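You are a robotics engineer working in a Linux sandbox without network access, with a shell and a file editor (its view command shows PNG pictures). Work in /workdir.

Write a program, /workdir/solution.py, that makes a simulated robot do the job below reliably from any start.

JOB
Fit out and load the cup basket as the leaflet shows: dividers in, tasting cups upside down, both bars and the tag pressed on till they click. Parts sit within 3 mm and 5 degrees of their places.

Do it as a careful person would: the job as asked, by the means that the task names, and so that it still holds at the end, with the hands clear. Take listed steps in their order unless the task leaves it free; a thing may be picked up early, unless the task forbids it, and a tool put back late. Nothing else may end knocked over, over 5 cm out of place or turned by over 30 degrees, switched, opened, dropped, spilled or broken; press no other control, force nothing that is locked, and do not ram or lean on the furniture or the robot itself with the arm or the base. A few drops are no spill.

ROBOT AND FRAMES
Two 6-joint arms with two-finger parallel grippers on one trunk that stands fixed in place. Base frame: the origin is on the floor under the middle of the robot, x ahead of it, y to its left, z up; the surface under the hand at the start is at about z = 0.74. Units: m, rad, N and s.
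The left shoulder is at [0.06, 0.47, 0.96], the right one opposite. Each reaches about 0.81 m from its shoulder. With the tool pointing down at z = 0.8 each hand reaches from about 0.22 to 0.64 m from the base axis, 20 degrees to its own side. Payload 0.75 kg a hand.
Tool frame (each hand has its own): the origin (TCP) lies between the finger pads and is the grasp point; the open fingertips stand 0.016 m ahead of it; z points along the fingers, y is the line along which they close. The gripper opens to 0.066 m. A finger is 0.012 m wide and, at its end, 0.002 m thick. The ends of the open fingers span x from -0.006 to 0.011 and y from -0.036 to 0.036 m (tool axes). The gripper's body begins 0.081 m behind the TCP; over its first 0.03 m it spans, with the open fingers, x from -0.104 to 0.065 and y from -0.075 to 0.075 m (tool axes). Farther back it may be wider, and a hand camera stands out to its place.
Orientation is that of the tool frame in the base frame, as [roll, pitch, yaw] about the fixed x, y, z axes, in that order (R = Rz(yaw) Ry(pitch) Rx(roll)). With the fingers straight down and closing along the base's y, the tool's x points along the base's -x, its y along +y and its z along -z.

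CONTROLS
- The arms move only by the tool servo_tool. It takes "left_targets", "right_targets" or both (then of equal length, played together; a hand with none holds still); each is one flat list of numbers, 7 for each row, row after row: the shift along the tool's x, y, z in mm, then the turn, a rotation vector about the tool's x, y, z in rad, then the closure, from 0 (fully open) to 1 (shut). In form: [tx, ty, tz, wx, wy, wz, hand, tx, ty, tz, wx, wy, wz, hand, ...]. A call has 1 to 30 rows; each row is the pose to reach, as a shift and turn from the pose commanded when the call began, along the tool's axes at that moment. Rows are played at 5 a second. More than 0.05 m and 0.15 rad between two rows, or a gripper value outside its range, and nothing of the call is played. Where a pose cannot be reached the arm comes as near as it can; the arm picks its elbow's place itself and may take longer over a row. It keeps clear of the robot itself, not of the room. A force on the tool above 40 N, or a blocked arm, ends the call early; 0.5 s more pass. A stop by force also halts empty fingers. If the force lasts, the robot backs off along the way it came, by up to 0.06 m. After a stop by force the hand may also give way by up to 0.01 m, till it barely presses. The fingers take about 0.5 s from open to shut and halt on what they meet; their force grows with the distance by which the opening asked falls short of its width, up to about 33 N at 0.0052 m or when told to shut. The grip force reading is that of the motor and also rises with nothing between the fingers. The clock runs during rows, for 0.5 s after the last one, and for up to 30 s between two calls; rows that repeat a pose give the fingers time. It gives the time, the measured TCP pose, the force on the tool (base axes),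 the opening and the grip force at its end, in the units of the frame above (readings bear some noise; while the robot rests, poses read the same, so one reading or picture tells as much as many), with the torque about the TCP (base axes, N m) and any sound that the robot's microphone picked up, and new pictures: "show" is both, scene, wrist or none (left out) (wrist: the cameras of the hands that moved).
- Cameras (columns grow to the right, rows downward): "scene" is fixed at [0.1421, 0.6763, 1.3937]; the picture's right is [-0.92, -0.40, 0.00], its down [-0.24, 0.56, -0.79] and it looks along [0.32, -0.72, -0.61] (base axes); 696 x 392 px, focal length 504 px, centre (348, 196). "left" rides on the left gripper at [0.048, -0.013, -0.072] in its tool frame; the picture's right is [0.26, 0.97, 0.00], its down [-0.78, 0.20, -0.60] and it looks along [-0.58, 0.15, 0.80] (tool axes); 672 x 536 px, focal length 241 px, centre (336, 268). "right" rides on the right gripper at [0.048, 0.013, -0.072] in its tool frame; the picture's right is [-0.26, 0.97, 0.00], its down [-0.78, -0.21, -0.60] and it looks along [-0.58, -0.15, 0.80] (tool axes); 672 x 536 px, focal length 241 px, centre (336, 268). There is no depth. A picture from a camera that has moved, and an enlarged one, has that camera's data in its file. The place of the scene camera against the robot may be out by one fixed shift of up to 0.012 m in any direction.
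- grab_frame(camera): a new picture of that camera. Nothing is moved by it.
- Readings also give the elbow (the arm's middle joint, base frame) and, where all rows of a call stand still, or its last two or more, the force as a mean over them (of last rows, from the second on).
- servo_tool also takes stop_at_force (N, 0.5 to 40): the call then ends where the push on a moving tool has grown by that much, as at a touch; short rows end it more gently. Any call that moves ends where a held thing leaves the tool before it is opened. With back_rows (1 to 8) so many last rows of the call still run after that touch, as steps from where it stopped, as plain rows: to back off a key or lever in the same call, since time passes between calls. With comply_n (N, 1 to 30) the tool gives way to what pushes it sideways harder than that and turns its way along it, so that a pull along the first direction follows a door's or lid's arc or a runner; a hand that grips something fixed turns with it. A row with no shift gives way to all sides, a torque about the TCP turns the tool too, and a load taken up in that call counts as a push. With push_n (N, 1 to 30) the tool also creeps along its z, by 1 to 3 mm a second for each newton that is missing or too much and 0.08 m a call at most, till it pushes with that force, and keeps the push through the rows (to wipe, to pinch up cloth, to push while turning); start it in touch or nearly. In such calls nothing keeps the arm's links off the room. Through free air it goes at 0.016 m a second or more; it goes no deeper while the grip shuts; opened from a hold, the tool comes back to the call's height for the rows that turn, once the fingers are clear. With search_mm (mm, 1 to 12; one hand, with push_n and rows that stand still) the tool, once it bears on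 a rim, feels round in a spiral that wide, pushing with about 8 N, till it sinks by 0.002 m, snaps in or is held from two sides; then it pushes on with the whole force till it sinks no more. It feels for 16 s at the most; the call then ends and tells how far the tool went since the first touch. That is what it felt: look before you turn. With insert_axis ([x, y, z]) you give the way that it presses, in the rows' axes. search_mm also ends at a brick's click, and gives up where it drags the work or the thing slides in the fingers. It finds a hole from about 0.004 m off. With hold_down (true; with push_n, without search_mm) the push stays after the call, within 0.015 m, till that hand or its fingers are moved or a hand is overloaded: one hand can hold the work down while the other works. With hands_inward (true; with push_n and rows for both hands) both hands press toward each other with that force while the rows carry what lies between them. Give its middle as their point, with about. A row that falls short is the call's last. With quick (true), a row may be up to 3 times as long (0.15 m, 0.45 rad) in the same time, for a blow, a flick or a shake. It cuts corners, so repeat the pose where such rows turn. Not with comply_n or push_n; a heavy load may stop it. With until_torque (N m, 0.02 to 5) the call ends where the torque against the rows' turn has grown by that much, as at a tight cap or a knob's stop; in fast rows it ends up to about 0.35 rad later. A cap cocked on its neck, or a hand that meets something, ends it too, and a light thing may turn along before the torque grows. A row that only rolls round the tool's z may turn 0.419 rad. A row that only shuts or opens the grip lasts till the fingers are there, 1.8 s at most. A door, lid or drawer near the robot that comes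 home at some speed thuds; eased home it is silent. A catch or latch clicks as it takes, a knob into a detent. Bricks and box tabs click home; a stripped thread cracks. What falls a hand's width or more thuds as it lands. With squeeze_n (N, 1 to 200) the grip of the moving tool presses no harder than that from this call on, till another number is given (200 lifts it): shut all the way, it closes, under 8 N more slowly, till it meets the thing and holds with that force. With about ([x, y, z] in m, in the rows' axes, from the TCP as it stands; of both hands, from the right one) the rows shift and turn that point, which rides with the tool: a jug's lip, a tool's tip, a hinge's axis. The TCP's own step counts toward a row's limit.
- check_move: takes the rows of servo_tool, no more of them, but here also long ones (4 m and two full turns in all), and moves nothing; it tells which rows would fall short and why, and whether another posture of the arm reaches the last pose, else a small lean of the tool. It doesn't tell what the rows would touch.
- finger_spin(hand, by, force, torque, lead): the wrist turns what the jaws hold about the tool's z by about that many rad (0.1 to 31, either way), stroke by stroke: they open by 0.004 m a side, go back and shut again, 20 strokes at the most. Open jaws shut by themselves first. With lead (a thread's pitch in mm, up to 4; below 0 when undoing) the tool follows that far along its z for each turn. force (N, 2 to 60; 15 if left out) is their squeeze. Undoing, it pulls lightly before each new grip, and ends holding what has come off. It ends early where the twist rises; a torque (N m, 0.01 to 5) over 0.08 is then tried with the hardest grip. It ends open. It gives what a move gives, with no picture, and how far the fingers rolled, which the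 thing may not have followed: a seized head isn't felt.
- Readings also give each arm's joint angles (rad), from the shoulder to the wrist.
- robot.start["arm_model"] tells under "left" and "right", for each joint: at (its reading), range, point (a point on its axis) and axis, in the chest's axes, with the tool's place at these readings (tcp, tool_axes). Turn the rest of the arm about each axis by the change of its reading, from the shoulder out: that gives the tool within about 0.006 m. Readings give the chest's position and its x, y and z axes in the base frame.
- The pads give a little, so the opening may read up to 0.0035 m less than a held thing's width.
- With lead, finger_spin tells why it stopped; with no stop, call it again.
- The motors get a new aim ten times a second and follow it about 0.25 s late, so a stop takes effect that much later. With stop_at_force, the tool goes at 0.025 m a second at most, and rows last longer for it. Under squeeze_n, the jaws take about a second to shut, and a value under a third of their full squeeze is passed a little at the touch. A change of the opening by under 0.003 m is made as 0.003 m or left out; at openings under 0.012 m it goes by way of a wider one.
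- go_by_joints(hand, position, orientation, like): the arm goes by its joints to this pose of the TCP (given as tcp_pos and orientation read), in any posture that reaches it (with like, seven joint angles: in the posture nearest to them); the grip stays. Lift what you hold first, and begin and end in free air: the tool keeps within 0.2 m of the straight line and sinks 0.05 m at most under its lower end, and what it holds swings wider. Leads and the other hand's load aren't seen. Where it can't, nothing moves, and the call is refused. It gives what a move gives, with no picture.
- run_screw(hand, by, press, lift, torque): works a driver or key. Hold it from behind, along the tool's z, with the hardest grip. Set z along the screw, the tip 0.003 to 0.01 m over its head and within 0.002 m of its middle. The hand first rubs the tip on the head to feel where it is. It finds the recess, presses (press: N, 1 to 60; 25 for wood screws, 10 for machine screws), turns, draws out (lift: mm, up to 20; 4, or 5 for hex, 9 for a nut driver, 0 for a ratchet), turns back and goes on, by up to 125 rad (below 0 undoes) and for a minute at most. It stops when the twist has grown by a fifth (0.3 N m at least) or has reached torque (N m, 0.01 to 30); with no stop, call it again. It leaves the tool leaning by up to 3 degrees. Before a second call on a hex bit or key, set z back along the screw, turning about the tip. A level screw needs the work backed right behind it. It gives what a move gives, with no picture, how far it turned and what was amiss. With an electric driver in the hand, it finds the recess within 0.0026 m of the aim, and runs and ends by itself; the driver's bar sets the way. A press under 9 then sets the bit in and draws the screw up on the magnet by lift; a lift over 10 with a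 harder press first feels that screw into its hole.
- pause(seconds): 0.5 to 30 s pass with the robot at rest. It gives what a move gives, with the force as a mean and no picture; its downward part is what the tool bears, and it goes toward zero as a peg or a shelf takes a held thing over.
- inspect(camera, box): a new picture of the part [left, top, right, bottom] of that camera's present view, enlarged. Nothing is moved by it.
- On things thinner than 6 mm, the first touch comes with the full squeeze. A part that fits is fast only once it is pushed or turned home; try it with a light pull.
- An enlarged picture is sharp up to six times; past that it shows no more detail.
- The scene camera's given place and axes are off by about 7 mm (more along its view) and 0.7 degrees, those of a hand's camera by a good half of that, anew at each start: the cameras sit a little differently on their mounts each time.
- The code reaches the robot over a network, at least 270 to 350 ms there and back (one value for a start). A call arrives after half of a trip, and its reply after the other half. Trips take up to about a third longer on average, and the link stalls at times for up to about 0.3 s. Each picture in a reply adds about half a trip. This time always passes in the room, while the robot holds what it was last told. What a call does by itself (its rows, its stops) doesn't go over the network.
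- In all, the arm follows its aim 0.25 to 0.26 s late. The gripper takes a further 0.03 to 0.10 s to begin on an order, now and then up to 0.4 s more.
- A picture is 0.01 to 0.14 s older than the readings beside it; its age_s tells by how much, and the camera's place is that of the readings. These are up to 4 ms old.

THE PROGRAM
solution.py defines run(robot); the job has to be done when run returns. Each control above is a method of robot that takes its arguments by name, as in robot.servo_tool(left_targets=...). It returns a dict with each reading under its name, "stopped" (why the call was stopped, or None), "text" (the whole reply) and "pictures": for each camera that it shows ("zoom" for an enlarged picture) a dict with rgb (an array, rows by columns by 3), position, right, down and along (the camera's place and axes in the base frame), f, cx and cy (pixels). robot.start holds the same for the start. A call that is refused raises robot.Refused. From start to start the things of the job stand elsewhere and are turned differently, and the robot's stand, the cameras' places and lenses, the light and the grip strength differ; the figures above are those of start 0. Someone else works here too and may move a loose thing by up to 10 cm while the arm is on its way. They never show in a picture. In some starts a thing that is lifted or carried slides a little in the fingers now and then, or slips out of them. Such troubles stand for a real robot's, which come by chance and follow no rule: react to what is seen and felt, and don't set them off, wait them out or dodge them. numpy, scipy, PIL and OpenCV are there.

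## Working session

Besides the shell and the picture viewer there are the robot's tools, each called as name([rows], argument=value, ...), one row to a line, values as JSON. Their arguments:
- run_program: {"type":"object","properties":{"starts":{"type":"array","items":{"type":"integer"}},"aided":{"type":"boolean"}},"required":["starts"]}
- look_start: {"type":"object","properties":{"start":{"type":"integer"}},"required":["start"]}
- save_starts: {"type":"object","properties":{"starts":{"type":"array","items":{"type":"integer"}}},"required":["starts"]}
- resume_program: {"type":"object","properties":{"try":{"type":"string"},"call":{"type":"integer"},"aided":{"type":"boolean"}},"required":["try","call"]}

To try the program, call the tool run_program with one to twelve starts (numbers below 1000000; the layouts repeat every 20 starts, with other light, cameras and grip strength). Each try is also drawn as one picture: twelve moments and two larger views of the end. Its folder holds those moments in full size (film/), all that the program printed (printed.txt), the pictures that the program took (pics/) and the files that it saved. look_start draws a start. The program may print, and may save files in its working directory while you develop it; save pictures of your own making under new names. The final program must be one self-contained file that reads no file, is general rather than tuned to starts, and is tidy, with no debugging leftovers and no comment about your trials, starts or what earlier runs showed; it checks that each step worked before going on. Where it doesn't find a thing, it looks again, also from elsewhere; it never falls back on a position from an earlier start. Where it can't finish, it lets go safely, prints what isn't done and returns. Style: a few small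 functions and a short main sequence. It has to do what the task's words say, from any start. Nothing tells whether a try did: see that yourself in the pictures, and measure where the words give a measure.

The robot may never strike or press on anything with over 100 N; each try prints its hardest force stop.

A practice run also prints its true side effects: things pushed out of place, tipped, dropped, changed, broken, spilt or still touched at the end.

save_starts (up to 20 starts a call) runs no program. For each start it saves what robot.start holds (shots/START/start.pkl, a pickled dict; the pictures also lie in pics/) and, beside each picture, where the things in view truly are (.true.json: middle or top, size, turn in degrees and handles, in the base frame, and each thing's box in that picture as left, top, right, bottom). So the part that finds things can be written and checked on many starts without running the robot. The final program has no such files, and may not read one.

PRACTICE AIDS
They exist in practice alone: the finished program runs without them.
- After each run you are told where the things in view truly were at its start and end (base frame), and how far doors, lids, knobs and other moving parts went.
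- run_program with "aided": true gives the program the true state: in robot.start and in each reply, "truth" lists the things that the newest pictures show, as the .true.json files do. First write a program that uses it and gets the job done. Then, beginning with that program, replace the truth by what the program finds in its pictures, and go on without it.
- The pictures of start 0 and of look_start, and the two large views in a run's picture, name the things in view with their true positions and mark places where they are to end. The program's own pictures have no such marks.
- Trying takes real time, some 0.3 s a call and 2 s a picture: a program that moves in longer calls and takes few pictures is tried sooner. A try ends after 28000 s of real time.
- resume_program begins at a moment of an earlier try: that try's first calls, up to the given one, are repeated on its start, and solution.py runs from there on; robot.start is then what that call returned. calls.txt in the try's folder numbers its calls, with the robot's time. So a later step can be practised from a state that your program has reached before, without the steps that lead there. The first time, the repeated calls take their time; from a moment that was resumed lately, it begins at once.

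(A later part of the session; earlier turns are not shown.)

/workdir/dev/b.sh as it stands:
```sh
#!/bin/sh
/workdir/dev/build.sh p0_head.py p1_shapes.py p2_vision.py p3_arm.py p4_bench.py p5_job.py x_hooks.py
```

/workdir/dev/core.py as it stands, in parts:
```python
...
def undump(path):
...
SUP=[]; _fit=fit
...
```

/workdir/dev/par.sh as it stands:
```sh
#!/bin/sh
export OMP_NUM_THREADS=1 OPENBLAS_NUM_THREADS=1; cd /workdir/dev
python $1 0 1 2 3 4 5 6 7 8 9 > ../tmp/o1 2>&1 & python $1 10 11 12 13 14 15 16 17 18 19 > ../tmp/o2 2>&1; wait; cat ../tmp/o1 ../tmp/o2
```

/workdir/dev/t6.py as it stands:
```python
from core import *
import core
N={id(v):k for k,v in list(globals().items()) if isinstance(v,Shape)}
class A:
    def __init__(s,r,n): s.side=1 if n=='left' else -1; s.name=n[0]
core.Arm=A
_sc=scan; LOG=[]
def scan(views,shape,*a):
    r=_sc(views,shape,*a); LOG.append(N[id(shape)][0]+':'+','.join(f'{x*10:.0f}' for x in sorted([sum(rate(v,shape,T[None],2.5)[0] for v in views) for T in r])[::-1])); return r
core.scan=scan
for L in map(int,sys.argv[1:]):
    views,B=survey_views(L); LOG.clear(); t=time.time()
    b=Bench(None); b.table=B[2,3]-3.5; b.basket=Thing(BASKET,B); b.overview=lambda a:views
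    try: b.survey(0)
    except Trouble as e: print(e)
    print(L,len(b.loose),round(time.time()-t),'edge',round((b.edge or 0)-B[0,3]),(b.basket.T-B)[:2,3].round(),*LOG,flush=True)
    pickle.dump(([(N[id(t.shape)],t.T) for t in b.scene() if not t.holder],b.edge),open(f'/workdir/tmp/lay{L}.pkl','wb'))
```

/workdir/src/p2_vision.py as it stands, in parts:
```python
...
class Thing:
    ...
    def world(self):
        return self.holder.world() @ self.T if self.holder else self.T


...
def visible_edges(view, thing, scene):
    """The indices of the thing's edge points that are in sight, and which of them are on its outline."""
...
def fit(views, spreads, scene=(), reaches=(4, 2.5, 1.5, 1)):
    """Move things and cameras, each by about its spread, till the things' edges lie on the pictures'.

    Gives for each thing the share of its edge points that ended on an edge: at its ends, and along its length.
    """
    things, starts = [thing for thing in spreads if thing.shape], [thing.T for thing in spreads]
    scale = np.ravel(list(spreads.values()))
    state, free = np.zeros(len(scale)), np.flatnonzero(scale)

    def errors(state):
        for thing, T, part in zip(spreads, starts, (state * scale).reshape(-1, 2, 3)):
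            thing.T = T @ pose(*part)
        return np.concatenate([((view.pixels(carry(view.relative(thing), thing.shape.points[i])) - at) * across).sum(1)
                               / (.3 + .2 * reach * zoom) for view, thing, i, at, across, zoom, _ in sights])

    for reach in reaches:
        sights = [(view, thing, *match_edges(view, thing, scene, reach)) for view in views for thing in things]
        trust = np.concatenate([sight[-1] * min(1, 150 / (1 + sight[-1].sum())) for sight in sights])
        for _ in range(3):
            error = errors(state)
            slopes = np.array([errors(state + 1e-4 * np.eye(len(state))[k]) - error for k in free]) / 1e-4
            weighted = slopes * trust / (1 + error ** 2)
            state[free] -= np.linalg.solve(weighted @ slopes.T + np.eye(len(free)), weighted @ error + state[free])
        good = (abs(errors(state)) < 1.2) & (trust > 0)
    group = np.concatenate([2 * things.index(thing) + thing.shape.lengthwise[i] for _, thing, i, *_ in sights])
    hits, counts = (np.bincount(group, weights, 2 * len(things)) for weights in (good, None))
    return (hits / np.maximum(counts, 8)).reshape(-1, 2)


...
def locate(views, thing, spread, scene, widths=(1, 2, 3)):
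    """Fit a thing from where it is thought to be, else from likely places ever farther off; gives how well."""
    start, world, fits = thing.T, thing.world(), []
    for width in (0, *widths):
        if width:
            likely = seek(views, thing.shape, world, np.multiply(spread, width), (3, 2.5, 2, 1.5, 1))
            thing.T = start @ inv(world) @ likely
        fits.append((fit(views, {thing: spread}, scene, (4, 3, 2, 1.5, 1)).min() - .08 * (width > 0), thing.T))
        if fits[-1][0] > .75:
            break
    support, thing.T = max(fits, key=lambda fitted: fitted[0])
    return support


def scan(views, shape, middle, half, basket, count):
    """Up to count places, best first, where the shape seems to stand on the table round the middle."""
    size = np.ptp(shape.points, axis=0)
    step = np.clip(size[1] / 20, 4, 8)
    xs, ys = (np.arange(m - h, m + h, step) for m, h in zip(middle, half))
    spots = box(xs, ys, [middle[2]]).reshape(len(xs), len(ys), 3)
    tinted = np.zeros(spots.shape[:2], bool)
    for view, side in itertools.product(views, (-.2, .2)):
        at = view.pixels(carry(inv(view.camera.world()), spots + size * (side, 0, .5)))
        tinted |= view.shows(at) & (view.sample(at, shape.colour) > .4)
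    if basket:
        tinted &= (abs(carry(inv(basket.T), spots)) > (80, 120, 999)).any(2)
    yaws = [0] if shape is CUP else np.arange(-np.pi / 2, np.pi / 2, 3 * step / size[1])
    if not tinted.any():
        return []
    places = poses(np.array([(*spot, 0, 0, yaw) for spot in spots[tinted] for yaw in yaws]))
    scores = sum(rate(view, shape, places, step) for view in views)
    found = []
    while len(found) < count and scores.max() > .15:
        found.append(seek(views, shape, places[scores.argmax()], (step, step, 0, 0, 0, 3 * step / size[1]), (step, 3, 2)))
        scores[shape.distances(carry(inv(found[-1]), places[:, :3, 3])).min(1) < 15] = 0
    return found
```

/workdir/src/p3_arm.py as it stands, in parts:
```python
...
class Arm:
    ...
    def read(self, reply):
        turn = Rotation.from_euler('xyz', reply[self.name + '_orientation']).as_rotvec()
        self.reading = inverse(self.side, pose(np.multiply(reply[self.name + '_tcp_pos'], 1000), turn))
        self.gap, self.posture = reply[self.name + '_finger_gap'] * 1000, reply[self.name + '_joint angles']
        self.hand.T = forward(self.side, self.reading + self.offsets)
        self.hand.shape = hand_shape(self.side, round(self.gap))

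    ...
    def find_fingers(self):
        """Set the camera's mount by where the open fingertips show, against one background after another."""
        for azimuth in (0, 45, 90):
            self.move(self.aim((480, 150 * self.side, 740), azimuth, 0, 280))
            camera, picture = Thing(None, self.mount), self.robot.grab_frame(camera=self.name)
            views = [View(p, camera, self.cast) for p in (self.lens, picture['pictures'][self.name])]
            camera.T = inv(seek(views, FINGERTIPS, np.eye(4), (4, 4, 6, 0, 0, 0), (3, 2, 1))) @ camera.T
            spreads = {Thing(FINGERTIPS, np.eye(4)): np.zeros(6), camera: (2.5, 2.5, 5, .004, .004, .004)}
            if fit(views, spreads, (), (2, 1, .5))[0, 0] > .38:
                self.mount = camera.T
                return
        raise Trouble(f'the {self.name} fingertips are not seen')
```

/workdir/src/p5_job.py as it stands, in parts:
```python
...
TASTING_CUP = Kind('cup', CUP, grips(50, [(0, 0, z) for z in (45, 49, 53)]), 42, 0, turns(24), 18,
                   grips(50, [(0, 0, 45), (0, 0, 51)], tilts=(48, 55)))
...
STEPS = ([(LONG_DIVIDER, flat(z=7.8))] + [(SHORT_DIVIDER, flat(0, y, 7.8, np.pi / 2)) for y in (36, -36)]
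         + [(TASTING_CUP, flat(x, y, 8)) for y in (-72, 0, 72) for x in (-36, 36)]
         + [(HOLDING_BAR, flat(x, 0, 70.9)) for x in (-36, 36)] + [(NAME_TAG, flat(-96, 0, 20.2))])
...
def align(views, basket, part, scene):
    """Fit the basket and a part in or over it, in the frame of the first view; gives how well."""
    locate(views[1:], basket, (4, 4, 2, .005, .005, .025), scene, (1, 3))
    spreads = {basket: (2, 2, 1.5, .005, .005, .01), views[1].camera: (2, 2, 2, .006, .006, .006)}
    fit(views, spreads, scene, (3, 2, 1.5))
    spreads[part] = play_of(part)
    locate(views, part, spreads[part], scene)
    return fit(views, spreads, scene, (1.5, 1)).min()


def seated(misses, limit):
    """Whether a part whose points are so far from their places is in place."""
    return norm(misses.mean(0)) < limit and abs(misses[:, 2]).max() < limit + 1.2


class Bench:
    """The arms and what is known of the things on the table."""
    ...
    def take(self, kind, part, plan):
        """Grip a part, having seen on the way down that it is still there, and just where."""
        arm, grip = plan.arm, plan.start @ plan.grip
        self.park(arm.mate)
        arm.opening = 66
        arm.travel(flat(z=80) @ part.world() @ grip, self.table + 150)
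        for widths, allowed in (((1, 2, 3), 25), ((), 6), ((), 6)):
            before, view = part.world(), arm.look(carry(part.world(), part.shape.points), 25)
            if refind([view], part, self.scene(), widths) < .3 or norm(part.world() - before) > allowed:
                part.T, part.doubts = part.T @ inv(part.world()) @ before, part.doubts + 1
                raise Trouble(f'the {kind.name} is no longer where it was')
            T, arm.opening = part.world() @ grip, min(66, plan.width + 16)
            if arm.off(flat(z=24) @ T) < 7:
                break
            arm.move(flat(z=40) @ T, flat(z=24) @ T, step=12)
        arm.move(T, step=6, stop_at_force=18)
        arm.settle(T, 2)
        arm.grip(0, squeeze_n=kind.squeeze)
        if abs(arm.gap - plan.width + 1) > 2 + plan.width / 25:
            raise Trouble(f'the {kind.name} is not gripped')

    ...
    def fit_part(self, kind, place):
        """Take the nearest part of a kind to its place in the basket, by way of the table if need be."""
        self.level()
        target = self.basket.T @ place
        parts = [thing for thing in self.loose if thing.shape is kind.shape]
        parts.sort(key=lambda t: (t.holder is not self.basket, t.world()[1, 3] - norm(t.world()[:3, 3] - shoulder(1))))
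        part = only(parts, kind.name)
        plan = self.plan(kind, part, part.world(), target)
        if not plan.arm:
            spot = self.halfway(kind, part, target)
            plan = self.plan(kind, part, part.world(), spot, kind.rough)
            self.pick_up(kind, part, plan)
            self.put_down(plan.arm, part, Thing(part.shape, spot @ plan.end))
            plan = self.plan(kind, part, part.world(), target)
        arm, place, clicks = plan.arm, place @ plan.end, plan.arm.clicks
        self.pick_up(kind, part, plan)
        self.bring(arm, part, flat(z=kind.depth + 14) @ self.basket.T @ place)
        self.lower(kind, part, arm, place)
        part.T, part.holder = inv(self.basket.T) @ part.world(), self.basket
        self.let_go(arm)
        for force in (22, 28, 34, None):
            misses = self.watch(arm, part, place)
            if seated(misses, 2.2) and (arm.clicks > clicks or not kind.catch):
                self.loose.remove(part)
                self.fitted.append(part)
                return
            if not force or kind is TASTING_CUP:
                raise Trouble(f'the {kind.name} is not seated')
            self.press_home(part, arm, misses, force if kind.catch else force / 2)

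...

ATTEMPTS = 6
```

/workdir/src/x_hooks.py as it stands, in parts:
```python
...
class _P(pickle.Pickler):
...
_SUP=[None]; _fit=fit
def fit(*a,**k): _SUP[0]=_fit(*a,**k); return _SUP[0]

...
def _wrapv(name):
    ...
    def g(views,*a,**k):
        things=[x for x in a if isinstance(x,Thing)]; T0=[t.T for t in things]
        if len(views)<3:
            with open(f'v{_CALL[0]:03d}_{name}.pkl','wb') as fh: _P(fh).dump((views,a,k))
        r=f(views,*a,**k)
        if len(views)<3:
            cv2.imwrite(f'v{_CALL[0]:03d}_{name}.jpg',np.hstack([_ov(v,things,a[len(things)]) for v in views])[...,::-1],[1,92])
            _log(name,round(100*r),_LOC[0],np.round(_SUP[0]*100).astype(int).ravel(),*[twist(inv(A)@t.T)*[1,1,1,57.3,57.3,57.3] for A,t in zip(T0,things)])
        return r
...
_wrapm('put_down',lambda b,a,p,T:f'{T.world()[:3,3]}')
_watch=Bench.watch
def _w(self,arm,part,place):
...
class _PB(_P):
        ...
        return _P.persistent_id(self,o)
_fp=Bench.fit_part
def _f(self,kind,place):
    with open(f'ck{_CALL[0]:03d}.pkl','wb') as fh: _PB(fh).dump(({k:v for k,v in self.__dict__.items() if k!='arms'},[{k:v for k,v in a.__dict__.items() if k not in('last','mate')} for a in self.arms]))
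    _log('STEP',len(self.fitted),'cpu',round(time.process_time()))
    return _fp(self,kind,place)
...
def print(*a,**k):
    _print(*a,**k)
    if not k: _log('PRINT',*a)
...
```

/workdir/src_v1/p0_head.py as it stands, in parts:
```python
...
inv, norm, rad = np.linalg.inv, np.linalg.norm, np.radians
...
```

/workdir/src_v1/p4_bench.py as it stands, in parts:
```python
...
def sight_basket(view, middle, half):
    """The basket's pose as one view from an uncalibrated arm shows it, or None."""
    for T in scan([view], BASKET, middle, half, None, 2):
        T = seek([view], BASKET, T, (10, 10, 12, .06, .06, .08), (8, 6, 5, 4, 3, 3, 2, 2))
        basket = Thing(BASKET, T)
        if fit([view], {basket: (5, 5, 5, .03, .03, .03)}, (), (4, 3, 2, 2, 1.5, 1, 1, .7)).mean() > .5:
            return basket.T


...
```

View /workdir/tmp/a.png

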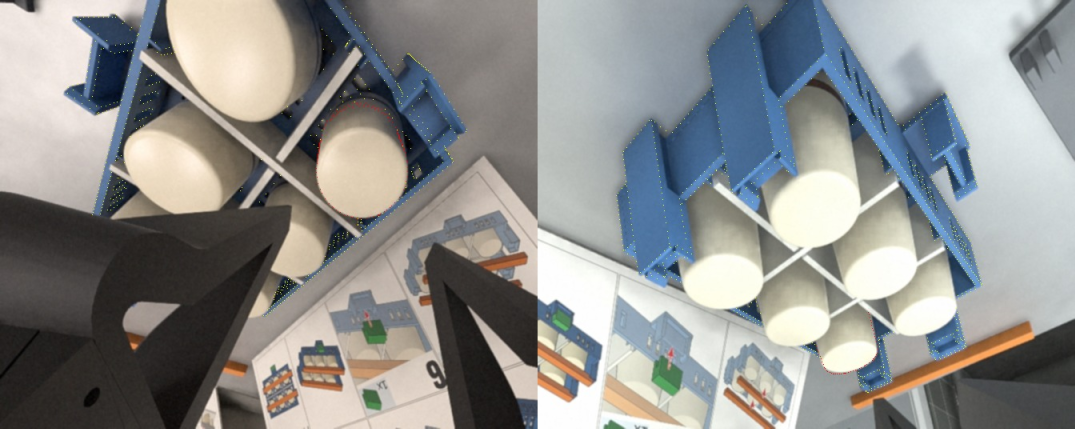

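```bash
cd /workdir; cat > dev/re3.py <<'E'
from core import *
import core,re
N={id(v):k for k,v in list(globals().items()) if isinstance(v,Shape)}
runs=sys.argv[1:]
for r in runs:
  for f in sorted(glob.glob(f'/workdir/runs/{r}/v*_align.pkl')):
    n=int(os.path.basename(f)[1:4])
    if not any(l.startswith(f'[{n}]') and 'FREE' in l for l in open(f'/workdir/runs/{r}/trace.txt')): continue
    views,a,k=undump(f); b,p,sc=a
    _l=core.locate
    core.locate=lambda v,t,s,sc,w=(1,2,3): _l(v,t,s,sc,w if t is b else ())
    s=align(views,*a); core.locate=_l
    T=inv(b.T)@p.world()
    P=min((pl for k,pl in STEPS if k.shape is p.shape),key=lambda P:norm((P-T)[:3,3]))
    print(r[4:],n,N[id(p.shape)],np.round(SUP[-1]*100).astype(int).ravel(),(T-P)[:3,3].round(1),(57*T[:2,2]).round(1),flush=True)
E
cd dev; export OMP_NUM_THREADS=1 OPENBLAS_NUM_THREADS=1; python re3.py 028_start46 028_start48 028_start51 > ../tmp/o1 & python re3.py 028_start49 028_start50 > ../tmp/o2; wait; cat ../tmp/o1 ../tmp/o2
```

```text
start46 96 LONG [79 90 88 95] [ 0.5 -0.8  0.8] [-0.2  0. ]
start46 123 SHORT [77 89 73 84] [ 0.3 -0.5  0.3] [-0.1  0.2]
start46 152 SHORT [73 90 83 93] [0.6 0.6 0.3] [-0.  -0.3]
start46 197 CUP [72 89 87 78] [ 1.2 -0.  -0. ] [-0.6 -0.4]
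start46 232 CUP [71 88 88 86] [1.6 0.1 0.3] [-0.5 -1.4]
start46 256 CUP [71 88 88 80] [-0.5  1.   0.2] [-0.6  0.4]
start46 283 CUP [70 89 85 92] [ 1.1 -1.5  0.5] [-0.6  0.6]
start46 381 CUP [69 84 76 95] [ 0.8 -0.6  0.4] [-1.  -0.9]
start46 408 CUP [72 87 90 89] [0.1 0.3 0.7] [-0.7  0.6]
start48 91 LONG [82 89 88 97] [0.5 0.2 0.7] [-0.2  0. ]
start48 117 SHORT [ 78  91  82 100] [ 0.2 -0.1  0.4] [ 0.  -0.1]
start48 149 SHORT [75 91 90 99] [0.4 0.6 0.3] [-0.  -0.3]
start48 174 CUP [74 91 91 89] [0.3 1.8 0. ] [-0.5 -0.7]
start48 203 CUP [72 93 85 85] [1.  0.  0.1] [-0.3 -0.7]
start48 227 CUP [77 88 93 76] [-0.4 -1.  -0.2] [-0.5 -0.5]
start48 254 CUP [72 90 93 97] [ 0.6 -0.5  0.4] [-0.5  0.3]
start48 281 CUP [72 88 93 92] [-1.2 -0.   0.1] [-0.5 -0.3]
start48 308 CUP [73 90 97 81] [ 1.4 -1.1  0.4] [-0.6  0.7]
start48 339 BAR [68 86 76 97] [ 0.5 -0.1  0.1] [-0.1  0.1]
start48 347 BAR [70 89 63 99] [ 0.4  0.8 -1. ] [-0.1  0.1]
start51 95 LONG [82 92 83 95] [ 0.3 -0.7  0.6] [-0.1 -0. ]
start51 119 SHORT [78 89 82 82] [ 0.4 -0.3  0.3] [-0.1 -0. ]
start51 142 SHORT [70 72 69 85] [ 0.3 -0.6  0.1] [-0.1  0.6]
start51 166 CUP [71 86 90 84] [-0.2  0.8  0. ] [-0.4 -0.8]
start51 196 CUP [72 90 83 72] [-0.   0.1  0.3] [-0.3 -1. ]
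start51 221 CUP [75 87 90 81] [ 1.1 -0.2 -0.1] [-0.4 -0.2]
start51 249 CUP [ 70  87  87 100] [-0.5 -0.7  0.6] [-0.6  0.4]
start51 283 CUP [70 84 84 92] [ 1.2 -0.9  0.5] [-0.5 -0.4]
start51 311 CUP [71 87 92 92] [ 0.6 -0.8  0.8] [-0.5  0.5]
start51 331 BAR [71 84 86 98] [ 0.2 -0.4  0.5] [-0.2 -0.2]
start51 338 BAR [70 89 86 97] [ 1.2 -2.2 -2.7] [-0.2  0.5]
start51 345 BAR [69 89 77 95] [ 1.1 -1.9 -2.5] [-0.2  0.5]
start49 63 LONG [82 90 80 95] [ 0.4 -0.3  0.6] [-0.1  0.1]
start49 85 SHORT [77 87 79 84] [ 0.3 -0.4  0.3] [-0.1 -0.1]
start49 114 SHORT [73 87 81 90] [ 0.1 -0.1  0.3] [ 0. -0.]
start49 142 CUP [73 86 82 81] [0.5 0.1 0.2] [-0.4 -0.8]
start49 168 CUP [73 88 85 76] [1.  0.7 0.4] [-0.4 -1.4]
start49 239 CUP [75 86 89 77] [ 0.6  0.3 -0. ] [-0.5 -0.5]
start49 269 CUP [70 86 84 61] [1.  1.7 0.6] [-0.6  0.3]
start49 301 CUP [67 88 71 92] [0.3 1.7 0.3] [-1.  -0.5]
start49 331 CUP [71 85 93 81] [0.5 1.  0.9] [-0.5  0.5]
start49 370 CUP [72 86 90 81] [0.7 1.  0.8] [-0.7  0.4]
start49 399 BAR [72 78 83 89] [-0.3 -0.8  1. ] [ 0.2 -0.5]
start49 408 BAR [70 80 79 94] [ 0.2  0.5 -0.9] [0.2 0.1]
start49 431 BAR [70 85 94 74] [ 0.2 -0.6  0.7] [-0.5 -0.1]
start49 440 BAR [73 91 68 80] [ 0.5  0.1 -0.9] [-0.5 -0.2]
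start49 465 TAG [77 87 91 71] [ 0.1 -0.5  1. ] [-0.1 -0.1]
start49 473 TAG [73 87 84 70] [-0.1  0.1 -0.2] [-0.1  0.5]
start50 130 LONG [73 85 82 82] [ 0.7 -0.7  0.6] [-0.3 -0.2]
start50 161 SHORT [74 85 70 69] [-0.4 -0.3  0.5] [-0. -0.]
start50 196 SHORT [50 69 49 73] [-0.  -0.1  0.1] [-0.4 -0.1]
start50 232 CUP [65 83 83 69] [ 0.5 -0.2  0.5] [-0.6 -1. ]
start50 264 CUP [62 85 88 91] [1.3 0.7 0.7] [-0.4 -1.9]
start50 307 CUP [67 85 85 76] [1.9 1.  0.3] [-0.4 -0.5]
start50 353 CUP [56 82 51 56] [ 1.8  0.1 -0.4] [-0.6 -0. ]
start50 399 CUP [63 78 84 75] [-1.1  0.2  0.6] [-0.3  0.3]
start50 458 CUP [64 79 84 78] [ 0.4 -1.1  0.4] [-1.1  0.7]
start50 487 CUP [68 80 81 63] [0.4 1.1 0.9] [-0.8  0.8]
```

```bash
cd /workdir/dev; cat > re4.py <<'E'
from core import *
import core
for r,n in(('028_start49',331),('028_start50',399)):
    views,a,k=undump(f'/workdir/runs/{r}/v{n:03d}_align.pkl'); SUP.clear()
    align(views,*a); print([np.round(s*100).astype(int).ravel().tolist() for s in SUP])
    b,p,sc=a
    for v in views:
        i,o=visible_edges(v,p,sc); print(len(i),p.shape.lengthwise[i].sum())
E
python re4.py; grep -n "catch\|70.9" ../src/p5_job.py | head -20
```

```text
[[70, 86], [69, 86], [70, 87], [74, 91], [89, 39], [57, 56], [55, 59], [56, 56], [70, 86, 56, 56]]
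149 21
58 11
[[69, 85], [68, 84], [67, 83], [68, 88], [80, 36], [56, 56], [51, 53], [55, 50], [62, 80, 57, 56]]
132 21
64 11
19:# depth: how far a part sinks from where it first meets anything; catch: how far short it rests till it is pressed;
21:Kind = collections.namedtuple('Kind', 'name shape grips depth catch turns squeeze rough', defaults=(0, turns(2), 200, []))
35:         + [(HOLDING_BAR, flat(x, 0, 70.9)) for x in (-36, 36)] + [(NAME_TAG, flat(-96, 0, 20.2))])
260:                if sinkings == 3 or seated(misses - (0, 0, kind.catch), 1.5 + kind.catch / 3):
265:                arm.move(flat(z=kind.catch - 1) @ goal, step=5)
311:            if seated(misses, 2.2) and (arm.clicks > clicks or not kind.catch):
317:            self.press_home(part, arm, misses, force if kind.catch else force / 2)
```

```bash
cd /workdir; python - <<'E'
import re
def sub(f,a,b,n=1):
    s=open(f).read(); assert s.count(a)>=1,(f,a); open(f,'w').write(s.replace(a,b) if n==0 else s.replace(a,b,n))
f='src/p2_vision.py'
sub(f,"Gives for each thing the share of its edge points that ended on an edge: at its ends, and along its length.","Gives the share of edge points that ended on an edge, for the thing, or the ends of one, that fits worst.")
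sub(f,"""    hits, counts = (np.bincount(group, weights, 2 * len(things)) for weights in (good, None))
    return (hits / np.maximum(counts, 8)).reshape(-1, 2)""","""    hits, counts = (np.bincount(group, weights, 2 * len(things)).reshape(-1, 2).cumsum(1) for weights in (good, None))
    return (hits / np.maximum(counts, 8)).min()""")
sub(f,"(4, 3, 2, 1.5, 1)).min() - .08","(4, 3, 2, 1.5, 1)) - .08")
sub(f,"for view, side in itertools.product(views, (-.2, .2)):","for view, side in itertools.product(views, (-.4, -.2, .2, .4)):")
sub('src/p3_arm.py',"(2, 1, .5))[0, 0] > .38","(2, 1, .5)) > .38")
sub('src/p4_bench.py',"1, 1, .7)).mean() > .5","1, 1, .7)) > .45")
f='src/p5_job.py'
sub(f,"return fit(views, spreads, scene, (1.5, 1)).min()","return fit(views, spreads, scene, (1.5, 1))")
sub(f,"stop_at_force=18","stop_at_force=25")
sub(f,"""            if seated(misses, 2.2) and (arm.clicks > clicks or not kind.catch):
""","""            clicked = arm.clicks > clicks
            if seated(misses, 5 if clicked else 2.7) and clicked == bool(kind.catch):
""")
sub(f,"if not force or kind is TASTING_CUP:","if not force or clicked or kind is TASTING_CUP:")
sub(f,"ATTEMPTS = 6","ATTEMPTS = 8")
f='src/x_hooks.py'
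sub(f,"np.round(_SUP[0]*100).astype(int).ravel(),","")
sub(f,"_watch=Bench.watch","""_ovw=Bench.overview
def _o(self,a):
    views=_ovw(self,a)
    with open(f's{_CALL[0]:03d}.pkl','wb') as fh: _P(fh).dump(views)
    with open(f'sb{_CALL[0]:03d}.pkl','wb') as fh: _dumpb(self,fh)
    return views
Bench.overview=_o
_watch=Bench.watch""")
sub(f,"""    with open(f'ck{_CALL[0]:03d}.pkl','wb') as fh: _PB(fh).dump(({k:v for k,v in self.__dict__.items() if k!='arms'},[{k:v for k,v in a.__dict__.items() if k not in('last','mate')} for a in self.arms]))
""","""    with open(f'ck{_CALL[0]:03d}.pkl','wb') as fh: _dumpb(self,fh)
""")
sub(f,"_fp=Bench.fit_part","""def _dumpb(self,fh): _PB(fh).dump(({k:v for k,v in self.__dict__.items() if k!='arms'},[{k:v for k,v in a.__dict__.items() if k not in('last','mate')} for a in self.arms]))
_fp=Bench.fit_part""")
E
sed -n '/clicked = /,+8p' src/p5_job.py; dev/b.sh; dev/par.sh t6.py | cut -c1-150; grep -h "click\|snap" runs/028*/trace.txt | grep stop | cut -c1-80
```

```text
            clicked = arm.clicks > clicks
            if seated(misses, 5 if clicked else 2.7) and clicked == bool(kind.catch):
                self.loose.remove(part)
                self.fitted.append(part)
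                return
            if not force or clicked or kind is TASTING_CUP:
                raise Trouble(f'the {kind.name} is not seated')
            self.press_home(part, arm, misses, force if kind.catch else force / 2)

0 12 4 edge -271 [0. 0.] B:27,2,2 R:17,5,4 B:26,25,8,7 C:39,36,35,35,21,21,8,6 T:21,4,3
1 12 4 edge -271 [0. 0.] B:27,2,2 R:22,9,6 B:25,23,9,6 C:36,35,34,33,22,20,5,4 T:22,8
2 12 4 edge -270 [0. 0.] B:28,5,2 R:14,5,5 B:30,23,6,5 C:32,31,29,28,18,17,7,7 T:20,4,4
3 12 5 edge -270 [ 0. -0.] B:27,4,2 R:15,4,4 B:27,25,6,5 C:40,36,31,30,30,21,7,5 T:24,12,4
4 12 5 edge -271 [-0. -1.] B:25,2,2 R:11,6,6 B:28,25,9,6 C:32,30,30,29,19,15,5,5 T:23,4,3
5 12 5 edge -271 [ 0. -0.] B:24,2,2 R:14,6,4 B:27,24,9,5 C:31,26,25,22,18,15,6,5 T:19,5,5
6 12 5 edge -271 [-0. -1.] B:27,2,2 R:14,7,3 B:32,24,8,6 C:35,35,33,26,23,19,8,5 T:20,5,2
7 12 5 edge -272 [-0.  1.] B:27,2,2 R:17,6,6 B:29,28,7,5 C:32,31,28,27,18,13,6,5 T:22,4,4
8 12 5 edge -273 [-1.  0.] B:23,2,1 R:11,7,5 B:23,19,10,5 C:30,30,30,27,25,20,8,5 T:16,3,1
9 12 5 edge -272 [ 0. -2.] B:25,2,2 R:17,7,7 B:25,25,9,5 C:34,33,30,30,18,18,8,8 T:19,5,5
10 12 4 edge -274 [-1. -1.] B:27,2,2 R:15,5,-0 B:26,25,9,7 C:32,30,29,28,22,15,6,5 T:10
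11 12 5 edge -269 [-0. -0.] B:27,2,2 R:16,7,5 B:26,25,9,5 C:36,36,31,29,27,19,7,7 T:29,10,3
12 12 5 edge -274 [-1.  0.] B:25,2,1 R:14,6,5 B:28,23,9,7 C:34,33,29,28,20,19,6,5 T:19,4,3
13 12 4 edge -271 [-0. -1.] B:25,2,2 R:18,7,3 B:24,22,8,7 C:32,31,31,30,19,18,10,7 T:21,11,5
14 12 4 edge -273 [0. 0.] B:25,2,1 R:14,5,5 B:26,23,11,10 C:34,32,29,26,22,21,8,6 T:22,5,4
15 12 4 edge -273 [-0.  0.] B:25,2,2 R:17,5,4 B:25,25,8,6 C:35,32,30,27,19,17,8,5 T:20,6,4
16 12 5 edge -270 [ 0. -0.] B:26,2,2 R:16,7,6 B:26,24,8,5 C:36,32,32,30,23,20,6,6 T:18,8,4
17 12 5 edge -269 [0. 0.] B:28,2,2 R:16,6,5 B:25,25,10,5 C:37,36,35,30,21,20,9,6 T:21,4,4
18 12 5 edge -272 [ 1. -0.] B:23,2,2 R:13,5,3 B:28,27,10,7 C:32,28,27,27,21,20,8,5 T:22,12,3
19 12 5 edge -271 [-0. -0.] B:26,2,2 R:17,6,5 B:29,26,9,7 C:34,33,33,32,22,21,6,4 T:24,5,4
[344] stop: None heard: snap [-3.7, -4.5, 0.8]
[405] stop: None heard: snap [3.2, 3.9, 6.0]
[437] stop: None heard: snap [-2.0, 1.3, 3.9]
[470] stop: None heard: snap [2.4, -2.0, 3.4]
[335] stop: None heard: snap [0.5, -0.7, 2.9]
```

```bash
cd /workdir; sed -i 's/and clicked == bool(kind.catch):/and (clicked or not kind.catch):/' src/p5_job.py; dev/b.sh
```

```text
(no output)
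```

run_program(starts=[52,53,54,55,56,57,58,59,60,61,62,63])

```text
start 52: the program ran to its end; ended at 778 s after 378 calls; force stops 0; side effects: none; picture: runs/029_start52/film.png
truly, at the start (base frame, m): 
truly, at the end (base frame, m): long divider middle [0.515, 0.019, 0.769], turned -90.0 degrees; short divider middle [0.515, -0.016, 0.769], turned -180.0 degrees; short divider middle [0.515, 0.056, 0.769], turned 0.0 degrees; tasting cup middle [0.552, 0.092, 0.779], turned 91.0 degrees; tasting cup middle [0.479, 0.091, 0.779], turned 159.0 degrees; tasting cup middle [0.551, 0.018, 0.779], turned 76.0 degrees; tasting cup middle [0.478, 0.02, 0.779], turned 152.0 degrees; tasting cup middle [0.551, -0.052, 0.779], turned 106.0 degrees; tasting cup middle [0.479, -0.053, 0.779], turned 120.0 degrees; hold-down bar middle [0.479, 0.02, 0.82], turned -90.0 degrees; hold-down bar middle [0.551, 0.02, 0.82], turned 90.0 degrees; colour tag middle [0.419, 0.02, 0.774], turned 90.0 degrees; filter cover middle [0.34, -0.57, 0.767], turned -86.0 degrees; orange scrap tray middle [0.51, -0.44, 0.755], turned -90.0 degrees; filter body middle [0.49, -0.64, 0.781], turned -90.0 degrees; clogged mesh sleeve middle [0.34, -0.74, 0.776], turned 90.0 degrees
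Done.
cpu 61

start 53: the program ran to its end; ended at 926 s after 432 calls; force stops 0; side effects: none; picture: runs/029_start53/film.png
truly, at the start (base frame, m): 
truly, at the end (base frame, m): long divider middle [0.514, 0.059, 0.769], turned -88.0 degrees; short divider middle [0.515, 0.022, 0.769], turned 2.0 degrees; short divider middle [0.513, 0.094, 0.769], turned 2.0 degrees; tasting cup middle [0.548, 0.132, 0.779], turned 43.0 degrees; tasting cup middle [0.475, 0.129, 0.779], turned 163.0 degrees; tasting cup middle [0.549, 0.06, 0.779], turned 51.0 degrees; tasting cup middle [0.478, 0.057, 0.779], turned 134.0 degrees; tasting cup middle [0.551, -0.013, 0.779], turned 145.0 degrees; tasting cup middle [0.479, -0.014, 0.779], turned 149.0 degrees; hold-down bar middle [0.477, 0.058, 0.82], turned -88.0 degrees; hold-down bar middle [0.549, 0.06, 0.82], turned -88.0 degrees; colour tag middle [0.417, 0.056, 0.774], turned 92.0 degrees; filter cover middle [0.39, -0.52, 0.767], turned -86.0 degrees; orange scrap tray middle [0.56, -0.39, 0.755], turned -90.0 degrees; clogged mesh sleeve middle [0.39, -0.69, 0.776], turned 90.0 degrees; divider stand middle [0.342, 0.075, 0.749], turned -89.0 degrees
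Done.
cpu 67

start 54: the program ran to its end; ended at 989 s after 463 calls; force stops 0; side effects: none; picture: runs/029_start54/film.png
truly, at the start (base frame, m): 
truly, at the end (base frame, m): long divider middle [0.515, 0.02, 0.769], turned -90.0 degrees; short divider middle [0.515, -0.016, 0.769], turned -180.0 degrees; short divider middle [0.515, 0.056, 0.769], turned 0.0 degrees; tasting cup middle [0.551, 0.092, 0.779], turned 44.0 degrees; tasting cup middle [0.48, 0.091, 0.779], turned 155.0 degrees; tasting cup middle [0.551, 0.019, 0.779], turned 62.0 degrees; tasting cup middle [0.48, 0.021, 0.779], turned 140.0 degrees; tasting cup middle [0.551, -0.052, 0.779], turned 145.0 degrees; tasting cup middle [0.479, -0.053, 0.779], turned 130.0 degrees; hold-down bar middle [0.479, 0.02, 0.82], turned 90.0 degrees; hold-down bar middle [0.551, 0.02, 0.82], turned -90.0 degrees; colour tag middle [0.419, 0.02, 0.774], turned 90.0 degrees; filter cover middle [0.34, -0.57, 0.767], turned -86.0 degrees; orange scrap tray middle [0.51, -0.44, 0.755], turned -90.0 degrees; filter body middle [0.49, -0.64, 0.781], turned -90.0 degrees; clogged mesh sleeve middle [0.34, -0.74, 0.776], turned 90.0 degrees
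Trouble: the cup has slid too far in the fingers
Trouble: the bar is no longer where it was
Done.
cpu 82

start 55: the program ran to its end; ended at 1234 s after 554 calls; force stops 0; side effects: none; picture: runs/029_start55/film.png
truly, at the start (base frame, m): 
truly, at the end (base frame, m): long divider middle [0.549, 0.066, 0.769], turned -89.0 degrees; short divider middle [0.55, 0.03, 0.769], turned 1.0 degrees; short divider middle [0.548, 0.102, 0.769], turned 2.0 degrees; tasting cup middle [0.583, 0.139, 0.779], turned 62.0 degrees; tasting cup middle [0.511, 0.137, 0.779], turned 157.0 degrees; tasting cup middle [0.585, 0.067, 0.779], turned 86.0 degrees; tasting cup middle [0.515, -0.007, 0.779], turned 99.0 degrees; tasting cup middle [0.513, 0.064, 0.779], turned 119.0 degrees; tasting cup middle [0.586, -0.006, 0.779], turned 143.0 degrees; hold-down bar middle [0.513, 0.065, 0.82], turned -89.0 degrees; hold-down bar middle [0.585, 0.067, 0.82], turned 91.0 degrees; colour tag middle [0.453, 0.064, 0.774], turned 91.0 degrees; filter cover middle [0.44, -0.52, 0.767], turned -86.0 degrees; orange scrap tray middle [0.61, -0.39, 0.755], turned -90.0 degrees; clogged mesh sleeve middle [0.44, -0.69, 0.776], turned 90.0 degrees; filter body middle [0.59, -0.59, 0.781], turned -90.0 degrees
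Trouble: the cup has slid too far in the fingers
Trouble: the cup is no longer where it was
Trouble: the cup is not gripped
Trouble: the cup is no longer where it was
Trouble: the bar is no longer where it was
Done.
cpu 95

start 56: the program ran to its end; ended at 853 s after 416 calls; force stops 0; side effects: none; picture: runs/029_start56/film.png
truly, at the start (base frame, m): 
truly, at the end (base frame, m): long divider middle [0.515, 0.12, 0.769], turned -90.0 degrees; short divider middle [0.514, 0.084, 0.769], turned 0.0 degrees; short divider middle [0.515, 0.156, 0.769], turned 0.0 degrees; tasting cup middle [0.551, 0.193, 0.779], turned 76.0 degrees; tasting cup middle [0.48, 0.192, 0.779], turned 165.0 degrees; tasting cup middle [0.552, 0.12, 0.779], turned 83.0 degrees; tasting cup middle [0.479, 0.121, 0.779], turned 83.0 degrees; tasting cup middle [0.551, 0.048, 0.779], turned 120.0 degrees; tasting cup middle [0.479, 0.047, 0.779], turned 157.0 degrees; hold-down bar middle [0.479, 0.12, 0.82], turned -90.0 degrees; hold-down bar middle [0.551, 0.12, 0.82], turned -90.0 degrees; colour tag middle [0.419, 0.12, 0.774], turned -90.0 degrees; filter cover middle [0.34, -0.47, 0.767], turned -86.0 degrees; orange scrap tray middle [0.51, -0.34, 0.755], turned -90.0 degrees; clogged mesh sleeve middle [0.34, -0.64, 0.776], turned 90.0 degrees; filter body middle [0.49, -0.54, 0.781], turned -90.0 degrees
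Done.
cpu 66

start 57: the program ran to its end; ended at 1130 s after 498 calls; force stops 0; side effects: none; picture: runs/029_start57/film.png
truly, at the start (base frame, m): 
truly, at the end (base frame, m): long divider middle [0.528, 0.047, 0.769], turned -89.0 degrees; short divider middle [0.529, 0.01, 0.769], turned 2.0 degrees; short divider middle [0.527, 0.082, 0.769], turned 1.0 degrees; tasting cup middle [0.562, 0.12, 0.779], turned 72.0 degrees; tasting cup middle [0.49, 0.118, 0.779], turned -165.0 degrees; tasting cup middle [0.564, 0.047, 0.779], turned 140.0 degrees; tasting cup middle [0.491, 0.045, 0.779], turned 99.0 degrees; tasting cup middle [0.567, -0.025, 0.779], turned 151.0 degrees; tasting cup middle [0.495, -0.026, 0.779], turned 153.0 degrees; hold-down bar middle [0.492, 0.046, 0.82], turned -88.0 degrees; hold-down bar middle [0.564, 0.048, 0.82], turned -88.0 degrees; colour tag middle [0.432, 0.044, 0.774], turned 91.0 degrees; filter cover middle [0.39, -0.57, 0.767], turned -86.0 degrees; orange scrap tray middle [0.56, -0.44, 0.755], turned -90.0 degrees; divider stand middle [0.353, 0.093, 0.749], turned -95.0 degrees; filter body middle [0.54, -0.64, 0.781], turned -90.0 degrees
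Trouble: the cup is no longer where it was
Trouble: the cup is no longer where it was
Trouble: the cup is no longer where it was
Done.
cpu 87

start 58: the program ran to its end; ended at 910 s after 432 calls; force stops 0; side effects: none; picture: runs/029_start58/film.png
truly, at the start (base frame, m): 
truly, at the end (base frame, m): long divider middle [0.514, 0.059, 0.769], turned -88.0 degrees; short divider middle [0.515, 0.023, 0.769], turned 2.0 degrees; short divider middle [0.514, 0.095, 0.769], turned 1.0 degrees; tasting cup middle [0.549, 0.133, 0.779], turned 62.0 degrees; tasting cup middle [0.477, 0.13, 0.779], turned -167.0 degrees; tasting cup middle [0.551, 0.059, 0.779], turned 78.0 degrees; tasting cup middle [0.479, 0.057, 0.779], turned 122.0 degrees; tasting cup middle [0.553, -0.013, 0.779], turned 102.0 degrees; tasting cup middle [0.48, -0.014, 0.779], turned 137.0 degrees; hold-down bar middle [0.479, 0.058, 0.82], turned 91.0 degrees; hold-down bar middle [0.551, 0.06, 0.82], turned -89.0 degrees; colour tag middle [0.419, 0.057, 0.774], turned 91.0 degrees; filter cover middle [0.39, -0.52, 0.767], turned -86.0 degrees; orange scrap tray middle [0.56, -0.39, 0.755], turned -90.0 degrees; clogged mesh sleeve middle [0.39, -0.69, 0.776], turned 90.0 degrees; filter body middle [0.54, -0.59, 0.781], turned -90.0 degrees
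Done.
cpu 70

start 59: the program ran to its end; ended at 850 s after 412 calls; force stops 0; side effects: none; picture: runs/029_start59/film.png
truly, at the start (base frame, m): 
truly, at the end (base frame, m): long divider middle [0.515, 0.019, 0.769], turned -90.0 degrees; short divider middle [0.515, -0.016, 0.769], turned -180.0 degrees; short divider middle [0.515, 0.055, 0.769], turned 0.0 degrees; tasting cup middle [0.551, 0.09, 0.779], turned 63.0 degrees; tasting cup middle [0.479, 0.09, 0.779], turned 168.0 degrees; tasting cup middle [0.55, 0.019, 0.779], turned 74.0 degrees; tasting cup middle [0.479, 0.019, 0.779], turned 119.0 degrees; tasting cup middle [0.55, -0.052, 0.779], turned 133.0 degrees; tasting cup middle [0.478, -0.053, 0.779], turned 109.0 degrees; hold-down bar middle [0.478, 0.019, 0.82], turned 90.0 degrees; hold-down bar middle [0.55, 0.019, 0.82], turned -90.0 degrees; colour tag middle [0.418, 0.019, 0.774], turned 90.0 degrees; filter cover middle [0.34, -0.57, 0.767], turned -86.0 degrees; orange scrap tray middle [0.51, -0.44, 0.755], turned -90.0 degrees; filter body middle [0.49, -0.64, 0.781], turned -90.0 degrees; clogged mesh sleeve middle [0.34, -0.74, 0.776], turned 90.0 degrees
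Trouble: the tag is no longer where it was
Done.
cpu 65

start 60: the program ran to its end; ended at 893 s after 427 calls; force stops 0; side effects: none; picture: runs/029_start60/film.png
truly, at the start (base frame, m): 
truly, at the end (base frame, m): long divider middle [0.514, 0.042, 0.769], turned -90.0 degrees; short divider middle [0.514, 0.006, 0.769], turned 0.0 degrees; short divider middle [0.514, 0.078, 0.769], turned 0.0 degrees; tasting cup middle [0.551, 0.114, 0.779], turned 90.0 degrees; tasting cup middle [0.479, 0.113, 0.779], turned 161.0 degrees; tasting cup middle [0.55, 0.043, 0.779], turned 77.0 degrees; tasting cup middle [0.551, -0.03, 0.779], turned 140.0 degrees; tasting cup middle [0.479, 0.042, 0.779], turned 109.0 degrees; tasting cup middle [0.478, -0.03, 0.779], turned 114.0 degrees; hold-down bar middle [0.478, 0.042, 0.82], turned 90.0 degrees; hold-down bar middle [0.55, 0.042, 0.82], turned 90.0 degrees; colour tag middle [0.418, 0.042, 0.774], turned 90.0 degrees; filter cover middle [0.39, -0.57, 0.767], turned -86.0 degrees; orange scrap tray middle [0.56, -0.44, 0.755], turned -90.0 degrees; divider stand middle [0.345, 0.056, 0.749], turned -83.0 degrees
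Done.
cpu 63

start 61: the program ran to its end; ended at 1660 s after 757 calls; force stops 2, the hardest at 41 N; side effects: none; picture: runs/029_start61/film.png
truly, at the start (base frame, m): 
truly, at the end (base frame, m): long divider middle [0.528, 0.09, 0.769], turned -88.0 degrees; short divider middle [0.53, 0.054, 0.769], turned 2.0 degrees; short divider middle [0.527, 0.126, 0.769], turned 2.0 degrees; tasting cup middle [0.56, 0.164, 0.779], turned 48.0 degrees; tasting cup middle [0.49, 0.16, 0.779], turned 162.0 degrees; tasting cup middle [0.565, 0.092, 0.779], turned 80.0 degrees; tasting cup middle [0.491, 0.088, 0.779], turned 137.0 degrees; tasting cup middle [0.566, 0.02, 0.779], turned 100.0 degrees; tasting cup middle [0.495, 0.017, 0.779], turned 114.0 degrees; hold-down bar middle [0.492, 0.089, 0.82], turned -88.0 degrees; hold-down bar middle [0.563, 0.091, 0.821], turned -88.0 degrees; colour tag middle [0.312, 0.254, 0.754], turned 126.0 degrees; filter cover middle [0.39, -0.47, 0.767], turned -86.0 degrees; clogged mesh sleeve middle [0.39, -0.64, 0.776], turned 90.0 degrees; orange scrap tray middle [0.56, -0.34, 0.755], turned -90.0 degrees; filter body middle [0.54, -0.54, 0.781], turned -90.0 degrees
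Trouble: stopped in row 8 (left hand): the held thing left the tool; the commanded pose is now the measured one
Trouble: the bar is not seated
Trouble: the bar is not seated
Trouble: the bar is not seated
Trouble: stopped in row 8 (left hand): the force on the tool passed its limit at 41 N (the readings are from after the stop); the commanded pose is now the measured one
Trouble: stopped in row 10 (left hand): the force on the tool passed its limit at 40 N (the readings are from after the stop); the commanded pose is now the measured one
Trouble: the bar is no longer where it was
Trouble: the bar is no longer where it was
Not done: bar, tag
cpu 108

start 62: the program ran to its end; ended at 1525 s after 694 calls; force stops 1, the hardest at 43 N; side effects: none; picture: runs/029_start62/film.png
truly, at the start (base frame, m): 
truly, at the end (base frame, m): long divider middle [0.497, 0.143, 0.769], turned -91.0 degrees; short divider middle [0.496, 0.108, 0.769], turned -1.0 degrees; short divider middle [0.497, 0.18, 0.769], turned -1.0 degrees; tasting cup middle [0.535, 0.213, 0.779], turned 41.0 degrees; tasting cup middle [0.462, 0.216, 0.779], turned -170.0 degrees; tasting cup middle [0.532, 0.142, 0.779], turned 73.0 degrees; tasting cup middle [0.461, 0.146, 0.779], turned 110.0 degrees; tasting cup middle [0.529, 0.071, 0.779], turned 117.0 degrees; tasting cup middle [0.459, 0.073, 0.779], turned 137.0 degrees; hold-down bar middle [0.46, 0.145, 0.82], turned 89.0 degrees; hold-down bar middle [0.532, 0.143, 0.82], turned -91.0 degrees; colour tag middle [0.322, 0.248, 0.754], turned -92.0 degrees; filter cover middle [0.39, -0.52, 0.767], turned -86.0 degrees; orange scrap tray middle [0.56, -0.39, 0.755], turned -90.0 degrees; blue cup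 basket middle [0.482, 0.144, 0.781], turned -91.0 degrees; divider stand middle [0.346, 0.088, 0.749], turned -83.0 degrees
Trouble: the cup is no longer where it was
Trouble: the bar is not seated
Trouble: stopped in row 7 (left hand): the force on the tool passed its limit at 43 N (the readings are from after the stop); the commanded pose is now the measured one
Trouble: the bar is not seated
Trouble: the bar is not seated
Trouble: the bar is not seated
Trouble: the part is not seen at the basket
Trouble: stopped in row 7 (left hand): the arm was blocked; the commanded pose is now the measured one
Not done: bar, tag
cpu 104

start 63: the program ran to its end; ended at 878 s after 400 calls; force stops 0; side effects: none; picture: runs/029_start63/film.png
truly, at the start (base frame, m): 
truly, at the end (base frame, m): long divider middle [0.515, 0.17, 0.769], turned -90.0 degrees; short divider middle [0.514, 0.134, 0.769], turned 0.0 degrees; short divider middle [0.515, 0.206, 0.769], turned 0.0 degrees; tasting cup middle [0.551, 0.242, 0.779], turned -27.0 degrees; tasting cup middle [0.48, 0.241, 0.779], turned 138.0 degrees; tasting cup middle [0.552, 0.17, 0.779], turned 102.0 degrees; tasting cup middle [0.48, 0.17, 0.779], turned 121.0 degrees; tasting cup middle [0.551, 0.097, 0.779], turned 82.0 degrees; tasting cup middle [0.48, 0.098, 0.779], turned 130.0 degrees; hold-down bar middle [0.479, 0.17, 0.82], turned 90.0 degrees; hold-down bar middle [0.551, 0.17, 0.82], turned 90.0 degrees; colour tag middle [0.419, 0.17, 0.774], turned 89.0 degrees; filter cover middle [0.34, -0.42, 0.767], turned -86.0 degrees; divider stand middle [0.31, 0.22, 0.749], turned -90.0 degrees; clogged mesh sleeve middle [0.34, -0.59, 0.776], turned 90.0 degrees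; filter body middle [0.49, -0.49, 0.781], turned -90.0 degrees
Trouble: the cup is no longer where it was
Done.
cpu 74
```

```bash
cd /workdir; cp -r src src_v2
for s in 54 55 57 59 61 62 63; do echo == $s; grep "PRINT\|stop:" runs/029_start$s/trace.txt | cut -c1-130; done
```

```text
== 54
[178] PRINT Trouble: the cup has slid too far in the fingers
[339] PRINT Trouble: the bar is no longer where it was
[383] stop: None heard: snap [2.2, 3.3, 1.2]
[428] stop: None heard: snap [1.6, -1.3, 5.2]
[458] stop: None heard: snap [-1.0, 1.1, 2.4]
[463] PRINT Done.
[463] PRINT cpu 82
== 55
[186] PRINT Trouble: the cup has slid too far in the fingers
[213] PRINT Trouble: the cup is no longer where it was
[233] PRINT Trouble: the cup is not gripped
[253] PRINT Trouble: the cup is no longer where it was
[473] stop: None heard: snap [-0.1, -0.5, 3.3]
[481] PRINT Trouble: the bar is no longer where it was
[520] stop: None heard: snap [-2.3, 2.8, 4.3]
[549] stop: None heard: snap [-1.1, 0.7, 1.8]
[554] PRINT Done.
[554] PRINT cpu 95
== 57
[185] PRINT Trouble: the cup is no longer where it was
[202] PRINT Trouble: the cup is no longer where it was
[218] PRINT Trouble: the cup is no longer where it was
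[415] stop: None heard: snap [-2.3, -3.2, 1.3]
[456] stop: None heard: snap [-3.5, 2.0, 3.4]
[493] stop: None heard: snap [-3.4, 2.7, 2.0]
[498] PRINT Done.
[498] PRINT cpu 87
== 59
[321] stop: None heard: snap [-1.2, -1.6, 6.0]
[359] stop: None heard: snap [-1.4, 1.2, 1.8]
[367] PRINT Trouble: the tag is no longer where it was
[407] stop: None heard: snap [-3.0, 5.5, 0.6]
[412] PRINT Done.
[412] PRINT cpu 65
== 61
[356] stop: None heard: snap [1.5, -2.4, 2.2]
[367] stop: stopped in row 8 (left hand): the held thing left the tool; the comman  [-0.1, 0.0, -0.1]
[369] PRINT Trouble: stopped in row 8 (left hand): the held thing left the tool; the commanded pose is now the measured one
[433] PRINT Trouble: the bar is not seated
[506] PRINT Trouble: the bar is not seated
[582] PRINT Trouble: the bar is not seated
[650] stop: stopped in row 8 (left hand): the force on the tool passed its limit a  [-2.4, 1.2, 1.4]
[652] PRINT Trouble: stopped in row 8 (left hand): the force on the tool passed its limit at 41 N (the readings are from after the
[719] stop: stopped in row 10 (left hand): the force on the tool passed its limit   [-1.4, 1.2, 1.1]
[721] PRINT Trouble: stopped in row 10 (left hand): the force on the tool passed its limit at 40 N (the readings are from after th
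[740] PRINT Trouble: the bar is no longer where it was
[756] PRINT Trouble: the bar is no longer where it was
[757] PRINT Not done: bar, tag
[757] PRINT cpu 108
== 62
[207] PRINT Trouble: the cup is no longer where it was
[357] stop: None heard: snap [1.9, 3.2, 5.4]
[390] stop: None heard: snap [-4.5, 3.8, 1.3]
[393] PRINT Trouble: the bar is not seated
[457] stop: stopped in row 7 (left hand): the force on the tool passed its limit a  [0.4, -0.8, 0.0]
[459] PRINT Trouble: stopped in row 7 (left hand): the force on the tool passed its limit at 43 N (the readings are from after the
[526] PRINT Trouble: the bar is not seated
[585] PRINT Trouble: the bar is not seated
[647] PRINT Trouble: the bar is not seated
[679] PRINT Trouble: the part is not seen at the basket
[681] stop: stopped in row 7 (left hand): the arm was blocked; the commanded pose   [-6.3, 3.3, -6.1]
[683] PRINT Trouble: stopped in row 7 (left hand): the arm was blocked; the commanded pose is now the measured one
[694] PRINT Not done: bar, tag
[694] PRINT cpu 104
== 63
[117] PRINT Trouble: the cup is no longer where it was
[338] stop: None heard: snap [1.5, -0.8, 2.3]
[365] stop: None heard: snap [-0.8, -0.3, 0.5]
[395] stop: None heard: snap [-2.8, 1.9, 2.7]
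[400] PRINT Done.
[400] PRINT cpu 74
```

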